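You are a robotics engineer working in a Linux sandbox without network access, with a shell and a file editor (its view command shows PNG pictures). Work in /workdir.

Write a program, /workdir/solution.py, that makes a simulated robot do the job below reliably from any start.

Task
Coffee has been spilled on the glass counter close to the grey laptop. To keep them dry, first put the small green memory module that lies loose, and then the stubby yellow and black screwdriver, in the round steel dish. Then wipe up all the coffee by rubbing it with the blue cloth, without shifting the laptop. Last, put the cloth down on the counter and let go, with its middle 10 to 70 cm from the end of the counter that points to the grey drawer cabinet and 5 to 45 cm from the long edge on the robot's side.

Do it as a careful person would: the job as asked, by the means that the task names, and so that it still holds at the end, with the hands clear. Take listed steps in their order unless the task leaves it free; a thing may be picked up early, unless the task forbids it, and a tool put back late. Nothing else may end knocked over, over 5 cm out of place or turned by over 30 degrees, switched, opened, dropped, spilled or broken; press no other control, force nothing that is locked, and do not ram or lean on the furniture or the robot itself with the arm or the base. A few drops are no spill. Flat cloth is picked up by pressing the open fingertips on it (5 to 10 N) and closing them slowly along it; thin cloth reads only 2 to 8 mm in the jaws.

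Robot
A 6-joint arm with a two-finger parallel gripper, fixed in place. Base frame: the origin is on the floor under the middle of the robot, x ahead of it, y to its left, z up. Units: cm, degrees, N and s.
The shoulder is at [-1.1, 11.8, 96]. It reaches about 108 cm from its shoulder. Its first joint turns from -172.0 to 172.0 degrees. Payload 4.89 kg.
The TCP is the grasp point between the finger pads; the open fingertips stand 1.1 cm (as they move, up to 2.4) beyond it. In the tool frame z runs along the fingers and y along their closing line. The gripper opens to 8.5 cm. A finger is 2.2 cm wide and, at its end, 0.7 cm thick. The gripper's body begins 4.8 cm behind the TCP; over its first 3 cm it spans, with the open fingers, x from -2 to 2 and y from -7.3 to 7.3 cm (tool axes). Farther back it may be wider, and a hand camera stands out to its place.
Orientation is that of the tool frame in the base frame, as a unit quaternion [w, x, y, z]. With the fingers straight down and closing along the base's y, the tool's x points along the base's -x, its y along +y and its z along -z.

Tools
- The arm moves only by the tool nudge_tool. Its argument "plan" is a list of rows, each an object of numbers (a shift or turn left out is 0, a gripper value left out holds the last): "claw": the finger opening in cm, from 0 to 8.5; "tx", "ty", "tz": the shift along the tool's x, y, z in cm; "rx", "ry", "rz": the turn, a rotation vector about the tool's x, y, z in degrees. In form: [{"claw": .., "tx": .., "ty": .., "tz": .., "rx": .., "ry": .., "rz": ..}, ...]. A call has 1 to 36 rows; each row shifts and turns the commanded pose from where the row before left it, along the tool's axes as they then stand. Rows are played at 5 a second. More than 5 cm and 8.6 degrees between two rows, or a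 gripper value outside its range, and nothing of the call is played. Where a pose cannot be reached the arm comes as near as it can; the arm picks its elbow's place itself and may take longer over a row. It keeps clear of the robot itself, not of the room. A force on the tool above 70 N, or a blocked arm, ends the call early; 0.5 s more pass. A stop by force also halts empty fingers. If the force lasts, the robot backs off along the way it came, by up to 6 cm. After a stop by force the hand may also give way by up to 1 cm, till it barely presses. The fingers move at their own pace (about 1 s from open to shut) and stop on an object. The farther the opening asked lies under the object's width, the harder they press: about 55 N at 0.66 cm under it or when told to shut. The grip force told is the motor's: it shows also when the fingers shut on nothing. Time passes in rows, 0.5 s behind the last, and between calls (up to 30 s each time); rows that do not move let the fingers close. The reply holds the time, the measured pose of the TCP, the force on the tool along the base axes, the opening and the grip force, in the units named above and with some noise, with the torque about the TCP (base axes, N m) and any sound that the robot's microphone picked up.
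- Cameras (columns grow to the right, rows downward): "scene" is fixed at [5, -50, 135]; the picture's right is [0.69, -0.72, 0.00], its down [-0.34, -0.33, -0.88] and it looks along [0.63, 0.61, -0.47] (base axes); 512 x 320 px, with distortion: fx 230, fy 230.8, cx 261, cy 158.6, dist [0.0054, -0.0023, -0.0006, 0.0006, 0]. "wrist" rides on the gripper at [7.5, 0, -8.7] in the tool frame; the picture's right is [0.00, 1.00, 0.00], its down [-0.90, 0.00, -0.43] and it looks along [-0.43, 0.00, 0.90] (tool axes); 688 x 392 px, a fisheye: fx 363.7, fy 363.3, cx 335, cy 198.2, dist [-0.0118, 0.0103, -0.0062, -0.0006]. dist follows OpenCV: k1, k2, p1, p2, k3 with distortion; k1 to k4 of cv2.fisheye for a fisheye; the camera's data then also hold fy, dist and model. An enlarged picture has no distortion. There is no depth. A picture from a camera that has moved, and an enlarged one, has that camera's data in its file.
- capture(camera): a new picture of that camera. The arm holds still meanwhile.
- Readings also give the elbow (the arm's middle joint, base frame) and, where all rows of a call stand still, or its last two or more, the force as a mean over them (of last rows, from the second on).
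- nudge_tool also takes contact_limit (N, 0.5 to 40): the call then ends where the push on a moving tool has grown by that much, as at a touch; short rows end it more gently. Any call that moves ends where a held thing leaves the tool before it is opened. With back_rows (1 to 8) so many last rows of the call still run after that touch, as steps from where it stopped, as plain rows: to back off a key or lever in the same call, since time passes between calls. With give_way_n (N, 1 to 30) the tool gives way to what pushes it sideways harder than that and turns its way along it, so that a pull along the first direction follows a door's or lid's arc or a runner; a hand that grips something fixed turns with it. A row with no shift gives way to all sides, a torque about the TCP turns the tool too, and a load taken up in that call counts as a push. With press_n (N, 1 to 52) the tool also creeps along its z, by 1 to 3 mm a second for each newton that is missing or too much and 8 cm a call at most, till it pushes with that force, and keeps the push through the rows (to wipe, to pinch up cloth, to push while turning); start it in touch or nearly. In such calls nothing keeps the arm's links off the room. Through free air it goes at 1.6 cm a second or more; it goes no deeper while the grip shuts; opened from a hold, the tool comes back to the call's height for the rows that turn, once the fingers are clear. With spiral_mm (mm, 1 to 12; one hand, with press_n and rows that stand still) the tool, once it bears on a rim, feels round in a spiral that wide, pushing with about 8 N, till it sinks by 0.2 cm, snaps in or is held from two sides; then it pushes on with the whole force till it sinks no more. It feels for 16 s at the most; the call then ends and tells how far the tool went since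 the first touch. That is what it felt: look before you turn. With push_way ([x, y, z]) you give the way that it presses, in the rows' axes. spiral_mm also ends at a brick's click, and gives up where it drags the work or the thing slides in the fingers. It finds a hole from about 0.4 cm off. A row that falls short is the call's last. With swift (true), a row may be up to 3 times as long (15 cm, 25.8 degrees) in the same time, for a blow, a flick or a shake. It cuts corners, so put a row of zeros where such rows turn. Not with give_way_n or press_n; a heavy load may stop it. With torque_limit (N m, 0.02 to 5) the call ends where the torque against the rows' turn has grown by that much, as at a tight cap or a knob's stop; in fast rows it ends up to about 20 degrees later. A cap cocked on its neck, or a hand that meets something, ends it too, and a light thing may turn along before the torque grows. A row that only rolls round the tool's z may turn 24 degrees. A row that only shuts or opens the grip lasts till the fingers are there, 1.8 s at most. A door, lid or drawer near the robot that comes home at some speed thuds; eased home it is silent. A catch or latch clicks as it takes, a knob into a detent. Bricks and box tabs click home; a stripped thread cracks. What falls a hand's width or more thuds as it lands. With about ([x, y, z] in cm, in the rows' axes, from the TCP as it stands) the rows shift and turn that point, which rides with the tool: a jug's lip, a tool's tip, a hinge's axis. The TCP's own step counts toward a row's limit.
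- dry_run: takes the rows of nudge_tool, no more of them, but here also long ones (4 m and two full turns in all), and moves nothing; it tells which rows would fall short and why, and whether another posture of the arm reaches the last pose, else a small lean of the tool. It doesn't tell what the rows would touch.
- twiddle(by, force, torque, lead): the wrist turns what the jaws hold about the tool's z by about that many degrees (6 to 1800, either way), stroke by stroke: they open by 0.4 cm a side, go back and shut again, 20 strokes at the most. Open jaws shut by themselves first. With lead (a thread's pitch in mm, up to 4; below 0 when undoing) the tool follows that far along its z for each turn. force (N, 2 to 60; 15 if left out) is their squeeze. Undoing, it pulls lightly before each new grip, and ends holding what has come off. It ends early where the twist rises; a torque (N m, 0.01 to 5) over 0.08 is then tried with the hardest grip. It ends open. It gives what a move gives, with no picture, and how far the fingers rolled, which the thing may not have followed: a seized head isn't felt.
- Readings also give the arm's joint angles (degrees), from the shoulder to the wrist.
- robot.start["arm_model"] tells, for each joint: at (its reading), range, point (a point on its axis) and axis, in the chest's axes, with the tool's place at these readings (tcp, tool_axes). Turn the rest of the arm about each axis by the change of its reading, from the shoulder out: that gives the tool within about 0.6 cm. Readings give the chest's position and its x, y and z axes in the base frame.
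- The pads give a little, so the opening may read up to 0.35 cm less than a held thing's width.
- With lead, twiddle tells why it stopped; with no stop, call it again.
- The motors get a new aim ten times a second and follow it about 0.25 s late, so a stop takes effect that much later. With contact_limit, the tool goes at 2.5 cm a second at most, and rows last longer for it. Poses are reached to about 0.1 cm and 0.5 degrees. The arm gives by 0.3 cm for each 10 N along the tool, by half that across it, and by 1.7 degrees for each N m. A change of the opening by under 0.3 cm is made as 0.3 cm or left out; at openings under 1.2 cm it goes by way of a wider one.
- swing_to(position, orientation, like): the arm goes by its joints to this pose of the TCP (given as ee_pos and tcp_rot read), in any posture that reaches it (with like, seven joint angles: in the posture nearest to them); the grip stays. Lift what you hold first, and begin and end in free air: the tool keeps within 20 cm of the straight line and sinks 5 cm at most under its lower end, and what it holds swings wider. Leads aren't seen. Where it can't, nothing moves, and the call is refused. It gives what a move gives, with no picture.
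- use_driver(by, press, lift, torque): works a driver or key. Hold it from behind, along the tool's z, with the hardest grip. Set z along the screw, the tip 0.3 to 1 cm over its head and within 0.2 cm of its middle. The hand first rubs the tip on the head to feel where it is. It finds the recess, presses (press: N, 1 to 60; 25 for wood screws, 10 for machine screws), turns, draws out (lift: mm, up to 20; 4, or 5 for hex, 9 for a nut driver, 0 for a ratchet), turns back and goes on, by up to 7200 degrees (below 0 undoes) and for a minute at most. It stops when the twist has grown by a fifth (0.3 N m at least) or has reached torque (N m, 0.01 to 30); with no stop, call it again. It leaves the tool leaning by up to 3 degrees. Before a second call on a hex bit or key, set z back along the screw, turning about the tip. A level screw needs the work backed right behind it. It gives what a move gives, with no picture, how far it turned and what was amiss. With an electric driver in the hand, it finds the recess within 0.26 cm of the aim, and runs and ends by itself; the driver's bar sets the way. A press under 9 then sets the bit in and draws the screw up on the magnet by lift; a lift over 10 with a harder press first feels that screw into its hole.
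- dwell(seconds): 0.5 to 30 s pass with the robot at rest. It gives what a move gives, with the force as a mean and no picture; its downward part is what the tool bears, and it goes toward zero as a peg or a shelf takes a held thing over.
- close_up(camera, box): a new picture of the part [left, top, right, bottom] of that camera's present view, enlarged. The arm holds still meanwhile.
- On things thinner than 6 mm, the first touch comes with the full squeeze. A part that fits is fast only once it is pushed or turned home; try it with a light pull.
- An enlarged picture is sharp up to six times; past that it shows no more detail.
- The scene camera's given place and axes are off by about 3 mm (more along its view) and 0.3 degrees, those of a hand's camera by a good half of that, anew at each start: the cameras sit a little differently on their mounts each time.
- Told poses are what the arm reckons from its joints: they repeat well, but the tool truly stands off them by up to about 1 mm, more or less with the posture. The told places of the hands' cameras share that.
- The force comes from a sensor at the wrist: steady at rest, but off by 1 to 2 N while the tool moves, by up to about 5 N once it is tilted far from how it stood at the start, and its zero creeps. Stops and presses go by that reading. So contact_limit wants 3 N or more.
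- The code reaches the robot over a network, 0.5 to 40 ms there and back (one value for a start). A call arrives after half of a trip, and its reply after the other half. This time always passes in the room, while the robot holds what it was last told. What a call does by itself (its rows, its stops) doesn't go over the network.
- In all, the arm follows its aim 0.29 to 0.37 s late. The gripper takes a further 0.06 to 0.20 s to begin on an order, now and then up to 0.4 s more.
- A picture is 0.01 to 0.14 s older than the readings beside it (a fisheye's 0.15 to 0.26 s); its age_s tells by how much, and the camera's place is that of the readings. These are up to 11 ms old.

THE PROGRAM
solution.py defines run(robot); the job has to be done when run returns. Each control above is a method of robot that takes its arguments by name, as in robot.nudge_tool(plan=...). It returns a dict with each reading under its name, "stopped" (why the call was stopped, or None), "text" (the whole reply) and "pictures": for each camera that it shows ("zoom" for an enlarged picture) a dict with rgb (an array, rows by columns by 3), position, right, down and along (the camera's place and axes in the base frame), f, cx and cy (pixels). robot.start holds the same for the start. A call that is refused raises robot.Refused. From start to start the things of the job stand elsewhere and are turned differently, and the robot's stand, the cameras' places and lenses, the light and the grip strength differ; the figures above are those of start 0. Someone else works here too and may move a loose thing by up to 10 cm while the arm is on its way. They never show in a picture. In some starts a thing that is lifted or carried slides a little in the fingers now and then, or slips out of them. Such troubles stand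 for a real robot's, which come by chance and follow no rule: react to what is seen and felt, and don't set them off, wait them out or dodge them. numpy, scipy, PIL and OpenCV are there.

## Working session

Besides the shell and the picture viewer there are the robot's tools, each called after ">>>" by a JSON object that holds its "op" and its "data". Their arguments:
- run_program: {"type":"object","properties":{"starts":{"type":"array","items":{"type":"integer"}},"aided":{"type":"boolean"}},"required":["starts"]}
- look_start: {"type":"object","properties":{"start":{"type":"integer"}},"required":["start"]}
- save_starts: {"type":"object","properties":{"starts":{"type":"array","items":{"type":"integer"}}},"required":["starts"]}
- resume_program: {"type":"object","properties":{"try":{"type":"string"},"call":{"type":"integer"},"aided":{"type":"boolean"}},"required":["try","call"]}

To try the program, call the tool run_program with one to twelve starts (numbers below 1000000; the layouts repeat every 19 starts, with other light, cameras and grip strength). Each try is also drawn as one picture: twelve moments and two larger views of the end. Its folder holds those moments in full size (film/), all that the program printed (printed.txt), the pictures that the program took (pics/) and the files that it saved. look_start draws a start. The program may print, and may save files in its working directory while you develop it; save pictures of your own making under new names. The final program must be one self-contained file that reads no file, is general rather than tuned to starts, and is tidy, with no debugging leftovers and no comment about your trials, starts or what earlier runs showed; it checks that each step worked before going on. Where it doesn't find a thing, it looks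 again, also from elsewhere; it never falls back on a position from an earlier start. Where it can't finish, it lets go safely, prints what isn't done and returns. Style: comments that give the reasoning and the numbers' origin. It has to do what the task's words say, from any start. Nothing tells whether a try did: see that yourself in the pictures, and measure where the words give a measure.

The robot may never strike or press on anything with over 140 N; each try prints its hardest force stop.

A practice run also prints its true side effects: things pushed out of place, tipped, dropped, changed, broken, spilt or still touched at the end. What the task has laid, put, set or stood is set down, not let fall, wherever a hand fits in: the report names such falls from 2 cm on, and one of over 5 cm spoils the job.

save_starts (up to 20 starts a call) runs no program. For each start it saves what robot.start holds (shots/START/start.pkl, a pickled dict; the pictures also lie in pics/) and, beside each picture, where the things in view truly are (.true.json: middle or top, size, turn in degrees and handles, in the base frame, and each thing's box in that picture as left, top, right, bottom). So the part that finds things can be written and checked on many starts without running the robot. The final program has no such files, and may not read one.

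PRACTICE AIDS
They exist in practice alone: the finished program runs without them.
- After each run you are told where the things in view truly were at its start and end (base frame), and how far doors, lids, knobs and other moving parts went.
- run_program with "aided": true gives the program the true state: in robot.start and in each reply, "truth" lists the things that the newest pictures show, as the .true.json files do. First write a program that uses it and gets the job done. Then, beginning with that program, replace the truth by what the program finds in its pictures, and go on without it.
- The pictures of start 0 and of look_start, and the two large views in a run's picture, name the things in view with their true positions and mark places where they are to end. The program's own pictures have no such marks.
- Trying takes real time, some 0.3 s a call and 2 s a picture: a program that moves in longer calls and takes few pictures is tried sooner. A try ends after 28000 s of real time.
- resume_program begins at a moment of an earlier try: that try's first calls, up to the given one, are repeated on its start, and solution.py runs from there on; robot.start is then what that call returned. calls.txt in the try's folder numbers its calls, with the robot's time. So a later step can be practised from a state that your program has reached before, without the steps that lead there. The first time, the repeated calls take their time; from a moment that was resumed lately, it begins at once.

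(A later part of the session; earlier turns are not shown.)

```bash
cd /workdir && ls && wc -l src/*.py solution.py && cat src/p1_see.py
```

```text
dev
pics
runs
shots
solution.py
src
start0
tmp
   388 src/p1_see.py
   105 src/p2_arm.py
   556 src/p3_job.py
  1098 solution.py
  2147 total
"""Put the memory module and the screwdriver in the dish, wipe up the coffee, lay the cloth down.

Units are cm, degrees and N, in the robot's base frame, unless a name says otherwise.

The counter is of glass, so a picture also shows boxes and a stool far below it, and lamps
mirrored in it. Pictures are therefore redrawn as top views of one level: what lies on that
level stays in place from view to view, while everything else wanders and averages out.
"""
from collections import namedtuple
from functools import partial
from itertools import product

import cv2
import numpy as np
from scipy import ndimage
from scipy.spatial import cKDTree
from scipy.spatial.transform import Rotation

# ---------------------------------------------------------------------------------- the things
# Sizes and colours (RGB) are measured on top views of the things. A thing's own frame starts
# where it is gripped, with u along its length and v across it. An outline is a list of
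# (u, half width). A face that may lie uppermost is a list of patches, each (colour, outline,
# v of its axis); later ones cover earlier ones.
Kind = namedtuple("Kind", "name outline faces middle level grips tip_gap max_roll")
Grip = namedtuple("Grip", "turn width opening")      # turn: of the hand against the thing
GREEN, GOLD, CHIP, LABEL = (62, 108, 84), (175, 170, 100), (58, 60, 60), (190, 192, 192)
YELLOW, RUBBER = (195, 175, 90), (60, 60, 60)
BOARD = ((-3.4, 1.5), (3.4, 1.5))
CHIPS_FACE = [(GREEN, BOARD, 0.0), (GOLD, ((-3.2, 0.14), (3.2, 0.14)), -1.36)] + [
    (CHIP, ((u - 0.58, 0.72), (u + 0.58, 0.72)), 0.1) for u in (-2.3, -0.77, 0.77, 2.3)]
LABEL_FACE = CHIPS_FACE + [(LABEL, ((-2.3, 0.78), (2.3, 0.78)), 0.15)]
HANDLE = [(YELLOW, ((-2.6, 0.6), (-2.2, 1.35), (-1.55, 1.75)), 0.0),
          (RUBBER, ((-1.55, 1.75), (0.3, 1.65), (1.55, 1.25)), 0.0),
          (YELLOW, ((1.55, 1.35), (2.6, 1.35), (2.85, 1.0)), 0.0)]
MODULE = Kind(
    "memory module", BOARD, (LABEL_FACE, CHIPS_FACE),
    middle=0.2, level=0.3,      # heights of its middle and of the face that is seen
    # Across the board by choice, else end to end. The hand camera is good to about 0.35 cm.
    grips=(Grip(0, 3.0, 4.8), Grip(90, 6.8, 8.3)),
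    tip_gap=0.03, max_roll=0)   # so thin that both fingertips must all but touch the glass
SCREWDRIVER = Kind(
    "screwdriver", ((-2.6, 0.6), (-1.5, 1.75), (0.3, 1.65), (2.8, 1.35), (2.9, 0.3), (7.0, 0.25)),
    (HANDLE,),
    middle=1.65, level=2.4,     # its axis, and the mean height of the handle's upper half
    grips=(Grip(0, 3.4, 5.6),),
    tip_gap=0.7, max_roll=14)   # well below the axis, yet above stray screws on the counter
PATCH_RADIUS = 3.8      # holds all patches of either thing
DISH_RIM, DISH_HEIGHT = 7.35, 4.2               # radius, and height over the glass
DISH_FLOOR, DISH_FLOOR_HEIGHT = 6.3, 1.4        # the same for its floor, which stands on a foot
LAPTOP_SIZE, LAPTOP_HEIGHT = (34.3, 24.4), 2.8

# How far the fingertips stand beyond the TCP at each opening, felt on a flat top.
TIP_OPENINGS = (0.0, 2.0, 3.0, 4.0, 5.0, 6.0, 7.0, 8.5)
TIP_LENGTHS = (2.37, 2.40, 2.34, 2.22, 2.09, 1.89, 1.58, 1.06)

Found = namedtuple("Found", "xy yaw score")


def tip_length(opening):
    return float(np.interp(opening, TIP_OPENINGS, TIP_LENGTHS))


def heading(degrees):
    return np.array([np.cos(np.radians(degrees)), np.sin(np.radians(degrees))])


def bearing(vector):
    return float(np.degrees(np.arctan2(vector[1], vector[0])))


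def wrap(degrees):
    return (degrees + 180.0) % 360.0 - 180.0


def own_frame(points, xy, yaw):
    """Points of the counter as (u, v) of a thing that lies at xy, turned by yaw."""
    offset = np.asarray(points) - xy
    return offset @ heading(yaw), offset @ heading(yaw + 90)


def box_distance(points, xy, yaw, size):
    """Distance of points from a rectangle's outline, below 0 inside it."""
    u, v = own_frame(points, xy, yaw)
    du, dv = np.abs(u) - size[0] / 2, np.abs(v) - size[1] / 2
    return np.hypot(np.maximum(du, 0), np.maximum(dv, 0)) + np.minimum(np.maximum(du, dv), 0)


def orientation(reading):
    w, x, y, z = reading["tcp_rot"]
    return Rotation.from_quat([x, y, z, w])


# ------------------------------------------------------------------------------------ pictures
def project(picture, points):
    """Pixel (column, row) of base-frame points in a hand camera picture, fisheye or enlarged."""
    ray = np.asarray(points, float) - picture["position"]
    x, y, z = ray @ picture["right"], ray @ picture["down"], ray @ picture["along"]
    if picture.get("model") == "fisheye":
        radius = np.hypot(x, y) + 1e-9
        angle = np.minimum(np.arctan2(radius, z), 1.4)     # the polynomial folds back beyond
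        scale = angle * np.polyval([*picture["dist"][3::-1], 1.0], angle ** 2) / radius
    else:
        scale = 1.0 / np.maximum(z, 0.5)
    return np.stack([picture["f"] * x * scale + picture["cx"],
                     picture.get("fy", picture["f"]) * y * scale + picture["cy"]], -1) - 0.5


def prepare(picture, reading, load=None):
    """The picture, with its log colours and a mask of the pixels that are hidden neither by
    the fingers nor by the load, which is given as points in the tool frame."""
    picture = dict(picture)
    picture["log"] = np.log(picture["rgb"].astype(np.float32) + 6)      # + 6 calms dark grain
    free = np.ones(picture["rgb"].shape[:2], np.uint8)
    half, tip = reading["gripper_width"] / 2, tip_length(reading["gripper_width"])
    # Cross-sections (half depth in x, inner y, outer y, z) of a pad and of the links above it.
    pad = ((1.3, half - 0.2, half + 1.1, tip + 0.2), (1.3, half - 0.2, half + 1.7, tip - 3.8))
    links = ((1.7, half - 0.4, half + 3.0, tip - 3.2), (2.2, 0.0, 7.6, -7.0))
    bodies = [[(sign * x, side * y, z) for x, inner, outer, z in part for sign in (-1, 1) for y in (inner, outer)]
              for part in (pad, links) for side in (-1, 1)]
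    for corners in bodies + ([] if load is None else [load]):
        pixels = project(picture, orientation(reading).apply(corners) + reading["ee_pos"])
        cv2.fillConvexPoly(free, cv2.convexHull(pixels.astype(np.int32)), 0)
    picture["free"] = free
    return picture


class Grid:
    """A level patch, sampled every `step` cm. Rows run along x and columns along y."""

    def __init__(self, low, high, step):
        self.step = step
        axes = [np.arange(a, b + step / 2, step) for a, b in zip(low, high)]
        self.xy = np.stack(np.meshgrid(*axes, indexing="ij"), -1)

    @classmethod
    def around(cls, xy, half, step):
        half = step * np.ceil(half / step)      # so that xy itself is the middle cell
        return cls(np.subtract(xy, half), np.add(xy, half), step)

    def view(self, picture, z):
        """One picture's top view of the level z: (log colours, which cells it sees)."""
        points = np.dstack([self.xy, np.full(self.xy.shape[:2], z)])
        pixels = project(picture, points).astype(np.float32)
        cell = self.step * picture["f"] / max(picture["position"][2] - z, 5.0)      # in pixels
        smooth = cv2.GaussianBlur(picture["log"], (0, 0), max(0.3 * cell, 0.3))
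        colours = cv2.remap(smooth, pixels, None, cv2.INTER_LINEAR, borderMode=cv2.BORDER_REPLICATE)
        return colours, cv2.remap(picture["free"], pixels, None, cv2.INTER_NEAREST) > 0

    def blend(self, pictures, z):
        """Mean top view, in which a steeper line of sight counts more; NaN where none sees."""
        total, weights = 0.0, 0.0
        for picture in pictures:
            colours, seen = self.view(picture, z)
            slope = np.linalg.norm(self.xy - picture["position"][:2], axis=-1)
            weight = seen / (1 + (slope / (picture["position"][2] - z)) ** 2) ** 4
            total, weights = total + colours * weight[..., None], weights + weight
        return (total / np.where(weights > 0, weights, np.nan)[..., None]).astype(np.float32)

    def cells(self, cm):
        return max(1, int(round(cm / self.step)))

    def disc(self, radius):
        return cv2.getStructuringElement(cv2.MORPH_ELLIPSE, (2 * self.cells(radius) + 1,) * 2)

    def best(self, scores):
        cell = np.unravel_index(np.argmax(scores), scores.shape)
        return self.xy[cell], float(scores[cell])


def tints(colours):
    """log(red / green) and log(blue / green), which light and shade leave nearly unchanged."""
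    return colours[..., 0] - colours[..., 1], colours[..., 2] - colours[..., 1]


def correlate(image, kernel):
    return cv2.filter2D(image, -1, kernel.astype(np.float32), borderType=cv2.BORDER_CONSTANT)


def largest_part(mask):
    labels, count = ndimage.label(mask)
    return labels == 1 + np.argmax(np.bincount(labels.ravel())[1:]) if count else mask


# ------------------------------------------------------------------- module and screwdriver
def features(colours):
    """Brightness and the two tints; the tints are doubled to weigh about as much."""
    red, blue = tints(colours)
    return np.stack([colours[..., 1], 2 * red, 2 * blue], -1)


def template(face, yaw, step):
    """A face's look from above, drawn three times finer and then averaged: (features, cover)."""
    size = 2 * int(np.ceil(PATCH_RADIUS / step)) + 1
    axis = (np.arange(3 * size) - (3 * size - 1) / 2) * step / 3
    u, v = own_frame(np.stack(np.meshgrid(axis, axis, indexing="ij"), -1), 0.0, yaw)
    drawing = np.zeros((3 * size, 3 * size, 4), np.float32)
    for colour, profile, middle in face:
        inside = np.abs(v - middle) < np.interp(u, *zip(*profile), left=0, right=0)
        drawing[inside] = [*features(np.log(np.array(colour) + 6.0)), 1.0]
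    drawing = cv2.resize(drawing, (size, size), interpolation=cv2.INTER_AREA)
    return drawing[..., :3] / np.maximum(drawing[..., 3:], 1e-6), drawing[..., 3] ** 2


def match(kind, pictures, z, grid, yaws):
    """Best fit of the template. The score, 2 cov / (var + var) over the thing's own area, is 1
    for a perfect copy and ignores exposure, colour cast and whatever lies around the thing."""
    image = features(grid.blend(pictures, z + kind.level))
    seen = np.isfinite(image[..., 0])
    if not seen.any():
        return Found(grid.xy[0, 0], 0.0, 0.0)
    image = np.where(seen[..., None], image - image[seen].mean(0), 0).astype(np.float32)
    power = (image ** 2).sum(-1)
    results = []
    for face, yaw in product(kind.faces, yaws):
        look, cover = template(face, yaw, grid.step)
        cover = cover / cover.sum()
        look = look - (look * cover[..., None]).sum((0, 1))
        covariance = sum(correlate(image[..., c], look[..., c] * cover) for c in range(3))
        variance = correlate(power, cover) - (correlate(image, cover) ** 2).sum(-1)
        xy, score = grid.best(2 * covariance / (variance + ((look ** 2).sum(-1) * cover).sum()))
        results.append(Found(xy, float(wrap(yaw)), score))
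    return max(results, key=lambda found: found.score)


def black_tip(pictures, z, found):
    """How much darker than both its sides the place is where the screwdriver's tip would be."""
    grid = Grid.around(found.xy + 6.3 * heading(found.yaw), 2.0, 0.1)
    brightness = grid.blend(pictures, z + SCREWDRIVER.middle)[..., 1]
    u, v = own_frame(grid.xy, found.xy, found.yaw)
    contrasts = [0.0]
    for shift in np.arange(-0.6, 0.7, 0.1):      # 5 degrees of doubt at this distance
        left, middle, right = (brightness[(np.abs(u - 6.3) < 0.6) & (np.abs(v - shift - side) < 0.15)].mean()
                               for side in (-0.6, 0.0, 0.6))
        contrasts.append(np.minimum(left, right) - middle)
    return float(np.nanmax(contrasts))


def find_thing(kind, pictures, z, low, high):
    """Search a rectangle of the counter coarsely, then sharpen the best fit."""
    rough = match(kind, pictures, z, Grid(low, high, 0.25), range(0, 360, 10))
    # Board and handle both look much the same either way round, so both ways are tried.
    grid = Grid.around(rough.xy, PATCH_RADIUS + 1, 0.1)
    ways = [match(kind, pictures, z, grid, rough.yaw + flip + np.arange(-10, 11, 2)) for flip in (0, 180)]
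    if kind is SCREWDRIVER:
        return max(ways, key=lambda way: way.score + black_tip(pictures, z, way))
    return max(ways, key=lambda way: way.score)


# ---------------------------------------------------------------------------- dish and laptop
def edge_directions(grid, pictures, z):
    """Edges on the level z, as cos and sin of twice their normal's angle, averaged over the
    views, and as a third layer which cells are seen at all. All clear edges count alike, so
    bright lamps do not outvote a dull steel rim."""
    total, count = 0.0, 0.0
    for picture in pictures:
        colours, seen = grid.view(picture, z)
        seen = ndimage.binary_erosion(seen, iterations=2)
        gx, gy = (ndimage.gaussian_filter(colours, (0.7, 0.7, 0), order) for order in
                  ((1, 0, 0), (0, 1, 0)))
        strength = (gx ** 2 + gy ** 2).mean(-1) + 0.02 ** 2      # 2 % a cell: above the grain
        field = np.dstack([(gx ** 2 - gy ** 2).mean(-1), (2 * gx * gy).mean(-1)])
        total, count = total + field * (seen / strength)[..., None], count + seen
    return np.dstack([total / np.maximum(count, 1)[..., None], count > 0]).astype(np.float32)


def outline_scores(field, distance, step):
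    """How well edges follow an outline that is given by a map of signed distances from it.
    Up to 40 % of the outline may be hidden without loss."""
    nx, ny = np.gradient(distance, step)
    weight = np.exp(-0.5 * (distance / max(0.8 * step, 0.15)) ** 2)
    weight /= weight.sum()
    fit = correlate(field[..., 0], weight * (nx ** 2 - ny ** 2)) + correlate(field[..., 1], weight * 2 * nx * ny)
    return fit / np.maximum(correlate(field[..., 2], weight), 0.6)


def find_dish(pictures, z, low, high, step=0.2):
    """The dish is two circles, one above the other: its rim and the edge of its floor."""
    grid = Grid(np.subtract(low, DISH_RIM), np.add(high, DISH_RIM), step)
    radii = np.linalg.norm(Grid.around((0, 0), DISH_RIM + 1, step).xy, axis=-1)
    scores = sum(share * outline_scores(edge_directions(grid, pictures, z + height), radii - radius, step)
                 for radius, height, share in ((DISH_RIM, DISH_HEIGHT, 0.6), (DISH_FLOOR, DISH_FLOOR_HEIGHT, 0.4)))
    xy, score = grid.best(scores)
    return Found(xy, 0.0, score)


def find_laptop(pictures, z, low, high):
    """The laptop is a rectangle of known size that is plain grey inside."""
    grid = Grid(low, high, 0.5)
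    field = edge_directions(grid, pictures, z + LAPTOP_HEIGHT)
    colours = grid.blend(pictures, z + LAPTOP_HEIGHT)
    grey = ((np.hypot(*tints(colours)) < 0.15) & (colours[..., 1] < np.log(150))).astype(np.float32)
    cells = Grid.around((0, 0), 23, grid.step).xy
    results = []
    for yaw in range(0, 180, 2):
        distance = box_distance(cells, 0.0, yaw, LAPTOP_SIZE)
        inside = (distance < 0) / (distance < 0).sum()
        xy, score = grid.best(outline_scores(field, distance, grid.step) * correlate(grey, inside))
        results.append(Found(xy, yaw, score))
    return max(results, key=lambda found: found.score)


# ------------------------------------------------------------------- cloth, coffee and counter
def is_blue(colours):
    """The cloth's blue exceeds its red by about 0.85 in log units, by 0.4 where it is wet."""
    return colours[..., 2] - colours[..., 0] > 0.38


def find_level(pictures, low, high):
    """The counter's height: the level on which the cloth's outlines from all views agree."""
    grid = Grid(low, high, 0.5)

    def disagreement(z):
        views = [grid.view(picture, z) for picture in pictures]
        blue = np.sum([largest_part(is_blue(colours) & seen) for colours, seen in views], 0)
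        count = np.sum([seen for _, seen in views], 0)
        return (blue * (count - blue)).sum() / max((blue * (count - 1)).sum(), 1e-6) if blue.any() else 1.0

    z = min(np.arange(60.0, 101.0, 4.0), key=disagreement)      # from a low table to a bar
    for span in (2.0, 1.0, 0.5, 0.25):
        z = min((z - span, z, z + span), key=disagreement)
    return float(z)


def find_cloth(pictures, z, low, high):
    """The cells that the cloth covers, or None. Flat, it covers 480 cm2; as a heap, about
    70 cm2 and 4 cm high. Blue print under the glass is narrower and differs between views."""
    grid = Grid(low, high, 0.4)
    blue = is_blue(grid.blend(pictures, z + 1.5)).astype(np.uint8)
    blue = cv2.morphologyEx(blue, cv2.MORPH_CLOSE, grid.disc(0.4))      # shadows in the folds
    blue = largest_part(cv2.morphologyEx(blue, cv2.MORPH_OPEN, grid.disc(1.0)))
    return grid.xy[blue > 0] if blue.sum() * grid.step ** 2 > 25 else None


def find_corner(pictures, z, low, high):
    """The counter's near corner at the drawer cabinet's end, which is the robot's left, or None.
    In the corner's own frame, u runs back along the long edge and v across the counter.
    A white strip, 10 cm wide, runs along that edge; the floor beside it is tan."""
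    grid = Grid(low, high, 0.4)
    colours = grid.blend(pictures, z)
    coolness = colours[..., 2] - colours[..., 0]
    white = (coolness > -0.1) & (coolness < 0.3) & (colours[..., 1] > np.log(140))
    labels, count = ndimage.label(cv2.morphologyEx(white.astype(np.uint8), cv2.MORPH_OPEN, grid.disc(0.8)))
    parts = [grid.xy[labels == label] for label in range(1, count + 1)]
    boxes = [cv2.minAreaRect(cells.astype(np.float32)) for cells in parts]
    strips = [box for box in boxes if max(box[1]) > 40 and min(box[1]) > 5]
    if not strips:
        return None
    middle, size, angle = min(strips, key=lambda box: box[0][0])      # a white table is farther
    yaw = angle if size[0] > size[1] else angle + 90
    yaw = wrap(yaw if heading(yaw)[1] < 0 else yaw + 180)
    # Things that lie on the strip cut it in pieces; every piece in line with it belongs to it.
    pieces = [own_frame(cells, middle, yaw) for cells in parts if len(cells) * grid.step ** 2 > 10]
    end = min(u.min() for u, v in pieces if abs(v.mean()) < min(size) / 2)
    return Found(middle + end * heading(yaw) - min(size) / 2 * heading(yaw + 90), yaw, 1.0)


def median_of_views(maps, seen, least):
    """Median over the views that see a cell; 0 where fewer than `least` do."""
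    median = np.ma.median(np.ma.masked_array(maps, ~np.array(seen)), axis=0).filled(0.0)
    return np.where(np.sum(seen, 0) >= least, median, 0.0)


def find_coffee(pictures, z, grid, allowed):
    """The cells that the puddle covers, or None. Its red tint is 0.4 to 0.6, against at most
    0.25 for the cardboard under the glass. The median outvotes glints and red packages."""
    views = [grid.view(picture, z) for picture in pictures]
    red = allowed * median_of_views([tints(colours)[0] for colours, _ in views],
                                    [seen for _, seen in views], 3)
    smooth = ndimage.gaussian_filter(red, 1.0 / grid.step)
    if smooth.max() < 0.3:
        return None
    labels, _ = ndimage.label(red > 0.6 * smooth.max())
    body = largest_part(smooth > 0.8 * smooth.max())
    near = ndimage.distance_transform_edt(~body) * grid.step < 5      # takes in the splashes
    return grid.xy[ndimage.binary_fill_holes(np.isin(labels, labels[near]) & (labels > 0))]


def find_traces(pictures, z, grid, allowed):
    """The cells with drops or streaks, or None: places up to 3 cm wide that are redder than
    their surroundings in every view. A drop stands out by 0.1 or more, grain by under 0.05."""
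    maps = []
    for picture in pictures:
        colours, seen = grid.view(picture, z)
        red = cv2.GaussianBlur(tints(colours)[0], (0, 0), 0.15 / grid.step)
        maps.append(np.where(seen, cv2.morphologyEx(red, cv2.MORPH_TOPHAT, grid.disc(1.5)), np.inf))
    traces = allowed & (np.isfinite(maps).sum(0) >= 3) & (np.min(maps, 0) > 0.06)
    traces = ndimage.binary_opening(traces, np.ones((2, 2)))
    return grid.xy[traces] if traces.any() else None
```

```bash
cd /workdir && cat src/p2_arm.py && cat dev/build.sh dev/hooks.py dev/brief.sh
```

```text
# ------------------------------------------------------------------------------------- the arm
# A pose is the TCP's place and three angles. Yaw 0 has the camera on the robot's side of the
# fingers; lean tips the fingers away from the camera, roll tips them to the left.
Pose = namedtuple("Pose", "position angles")
FINGERS_DOWN = Rotation.from_quat([0, 1, 0, 0])
STILL = {"tx": 0.0}
MAX_ROWS = 36


class Trouble(Exception):
    """A step cannot be finished."""


def rotation(angles):
    yaw, lean, roll = angles
    return Rotation.from_euler("ZYX", [yaw, -lean, roll], degrees=True) * FINGERS_DOWN


def pose_at(xy, z, angles):
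    return Pose(np.array([xy[0], xy[1], z], float), np.array(angles, float))


def shifted(pose, offset):
    return Pose(pose.position + offset, pose.angles)


def backed(pose, distance):
    """The pose drawn back along the fingers."""
    return shifted(pose, rotation(pose.angles).apply([0, 0, -distance]))


def fingertips(opening):
    """The corners of both fingertips (2.2 by 0.7 cm) in the tool frame."""
    return np.array([(x, side * (opening / 2 + y), tip_length(opening))
                     for x in (-1.1, 1.1) for y in (0.0, 0.7) for side in (-1, 1)])


class Arm:
    """Moves in the base frame, made of nudge_tool's rows. `now` is the newest reading."""

    def __init__(self, robot):
        self.robot, self.now = robot, robot.start
        self.axis = np.add(robot.start["arm_model"]["point"][0], robot.start["chest position"])

    @property
    def pose(self):
        yaw, pitch, roll = (orientation(self.now) * FINGERS_DOWN.inv()).as_euler("ZYX", degrees=True)
        return Pose(np.array(self.now["ee_pos"], float), np.array([yaw, -pitch, roll]))

    def outward(self, xy):
        """Bearing and distance of a place from the first joint's axis."""
        offset = np.asarray(xy)[:2] - self.axis[:2]
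        return bearing(offset), float(np.linalg.norm(offset))

    def rows(self, poses, step, turn=8.0):
        """Straight lines through the poses. The angles change evenly, so the wrist never
        takes the short way round through its end stop."""
        rows, last = [], self.pose
        for pose in poses:
            shift, change = pose.position - last.position, pose.angles - last.angles
            count = int(max(np.linalg.norm(shift) / step, np.abs(change).sum() / turn)) + 1
            for i in range(count):
                before, after = (rotation(last.angles + change * k / count) for k in (i, i + 1))
                numbers = [*before.inv().apply(shift / count), *(before.inv() * after).as_rotvec(degrees=True)]
                rows.append(dict(zip(("tx", "ty", "tz", "rx", "ry", "rz"), map(float, numbers))))
            last = pose
        return rows

    def play(self, rows, **options):
        """Play any number of rows. True if nothing stopped them."""
        for first in range(0, len(rows), MAX_ROWS):
            self.now = self.robot.nudge_tool(plan=rows[first:first + MAX_ROWS], **options)
            if self.now["stopped"]:
                return False
        return True

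    def move(self, *poses, step=4.0, claw=None):
        """Go through the poses. Two rows at rest let the arm settle, as a picture is up to
        0.26 s older than the camera's place that comes with it."""
        rows = self.rows(poses, step) + [STILL] * 2
        if claw is not None:
            rows[0] = dict(rows[0], claw=float(claw))
        return self.play(rows)

    def reaches(self, *poses):
        """Whether the arm can go through the poses, with 0.8 cm of reach to spare."""
        poses = [shifted(pose, [*0.8 * heading(self.outward(pose.position)[0]), 0]) for pose in poses]
        verdict = self.robot.dry_run(plan=self.rows(poses, 40.0, 45.0))["text"]
        return "short by" not in verdict

    def feel(self, pose):
        """Go towards the pose at 1.25 cm/s until something pushes back. True at a touch."""
        return not self.play(self.rows([pose], 0.25), contact_limit=4)

    def set_claw(self, opening):
        self.play([{"claw": float(opening)}] + [STILL] * 3)

    def grips(self, width, slack):
        """Whether the jaws press on something of about this width."""
        return self.now["grasp_force"] > 3 and abs(self.now["gripper_width"] - width) < slack

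    def picture(self, load=None):
        return prepare(self.robot.capture(camera="wrist")["pictures"]["wrist"], self.now, load)
#!/bin/bash
cd /workdir; cat src/p1_see.py src/p2_arm.py src/p3_job.py > solution.py
for f in "$@"; do cat dev/$f.py >> solution.py; done
python3 -c "import ast;ast.parse(open('solution.py').read())"


# ======================= DEV HOOKS =======================
import pickle, sys, traceback
_LOG=open('log.txt','w'); _PICS=[]; _TR={}
def _p(*a): print(*a,file=_LOG,flush=True)
def _f(v):
    if isinstance(v,Found): return 'Found(%.2f,%.2f,%.0f,s%.2f)'%(*v.xy,v.yaw,v.score)
    if isinstance(v,Kind): return v.name
    if isinstance(v,Hold): return 'Hold(%s,%s)'%(v.kind.name,v.grip.turn)
    if isinstance(v,Pose): return 'Pose(%s,%s)'%(np.round(v.position,1),np.round(v.angles))
    if isinstance(v,np.ndarray): return str(np.round(v,2)) if v.size<5 else 'arr%s~%s'%(v.shape,np.round(v.reshape(-1,v.shape[-1]).mean(0)[:2],1))
    if isinstance(v,dict): return 'pic'
    if isinstance(v,(tuple,list)): return '('+','.join(_f(x) for x in v)+')'
    if isinstance(v,float): return '%.2f'%v
    return str(v)[:40]
class _R:
    def __init__(s,r): s.r=r; s.start=r.start; s.Refused=r.Refused; s.n=0; s.last=r.start; s.start.setdefault('arm_model',{'point':[[6,0,0]]}); s.start.setdefault('chest position',[0,0,96])
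    def __getattr__(s,name):
        def call(**kw):
            r=getattr(s.r,name)(**kw); s.n+=1
            for t in r.get('truth',[]):
                if any(k in t['name'] for k in('memory','stubby','dish','cloth')):
                    o=_TR.get(t['name'])
                    if r.get('pictures') and (o is None or np.linalg.norm(np.subtract(o['centre'],t['centre']))>0.25): _p('      TRUE',t['name'][-12:],t['centre'],t.get('yaw',''),t.get('tilt',''),t.get('lies_open','')); _TR[t['name']]=t
            if name=='nudge_tool' or name=='dwell':
                s.last=r; st=r['stopped'] or ''
                extra=[l for l in r['text'].split('\n') if any(k in l for k in('sound','thud','heard','short'))]
                _p('    #%d t%.0f n%d'%(s.n,r['time'],len(kw.get('plan',[]))),r['ee_pos'],'F',r['ft_force'],'w',r['gripper_width'],r['grasp_force'],st[:110].replace('the force on the tool changed by as much as was asked; the commanded pose now lies on the row','TOUCH'),*extra)
            elif name=='dry_run': _p('    #%d dry'%s.n,r['text'][:60])
            else: _PICS.append((s.n,s.last,r)); _p('    #%d picture'%s.n)
            return r
        return call
def _wrapf(f,name):
    def g(*a,**k):
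        r=f(*a,**k); _p('  '+name,*[_f(x) for x in a if isinstance(x,(Kind,Hold))],'->',_f(r)); return r
    return g
for _n in [n for n in list(globals()) if n.startswith('find_')]: globals()[_n]=_wrapf(globals()[_n],_n)
for _n in ('choose_grasp','pick','choose_place','route','place','is_in_dish','put_in_dish','pinch','wipe','lower','lay_down','inspect','put_back','locate_cloth'):
    if hasattr(Job,_n): setattr(Job,_n,_wrapf(getattr(Job,_n),_n.upper()))
_run=run
def run(robot):
    r=_R(robot)
    try:
        _run(r)
        if '_after' in globals(): _after(r)
    except Exception: traceback.print_exc(file=sys.stdout); traceback.print_exc(file=_LOG)
    finally:
        _LOG.flush(); pickle.dump(_PICS,open('pics.pkl','wb'))
#!/bin/bash
# brief.sh rundir : decisions and stops only
grep -E '^  [A-Z]|find_traces|find_coffee|left the tool|thud|sound|Trace' $1/log.txt | grep -vE 'CHOOSE_|ROUTE|PUT_IN' | cut -c1-150 | sed 's/^ *//; s/; the commanded.*//' | tr '\n' ';' | sed 's/memory module/M/g; s/screwdriver/S/g; s/ -> /=/g'; echo
```

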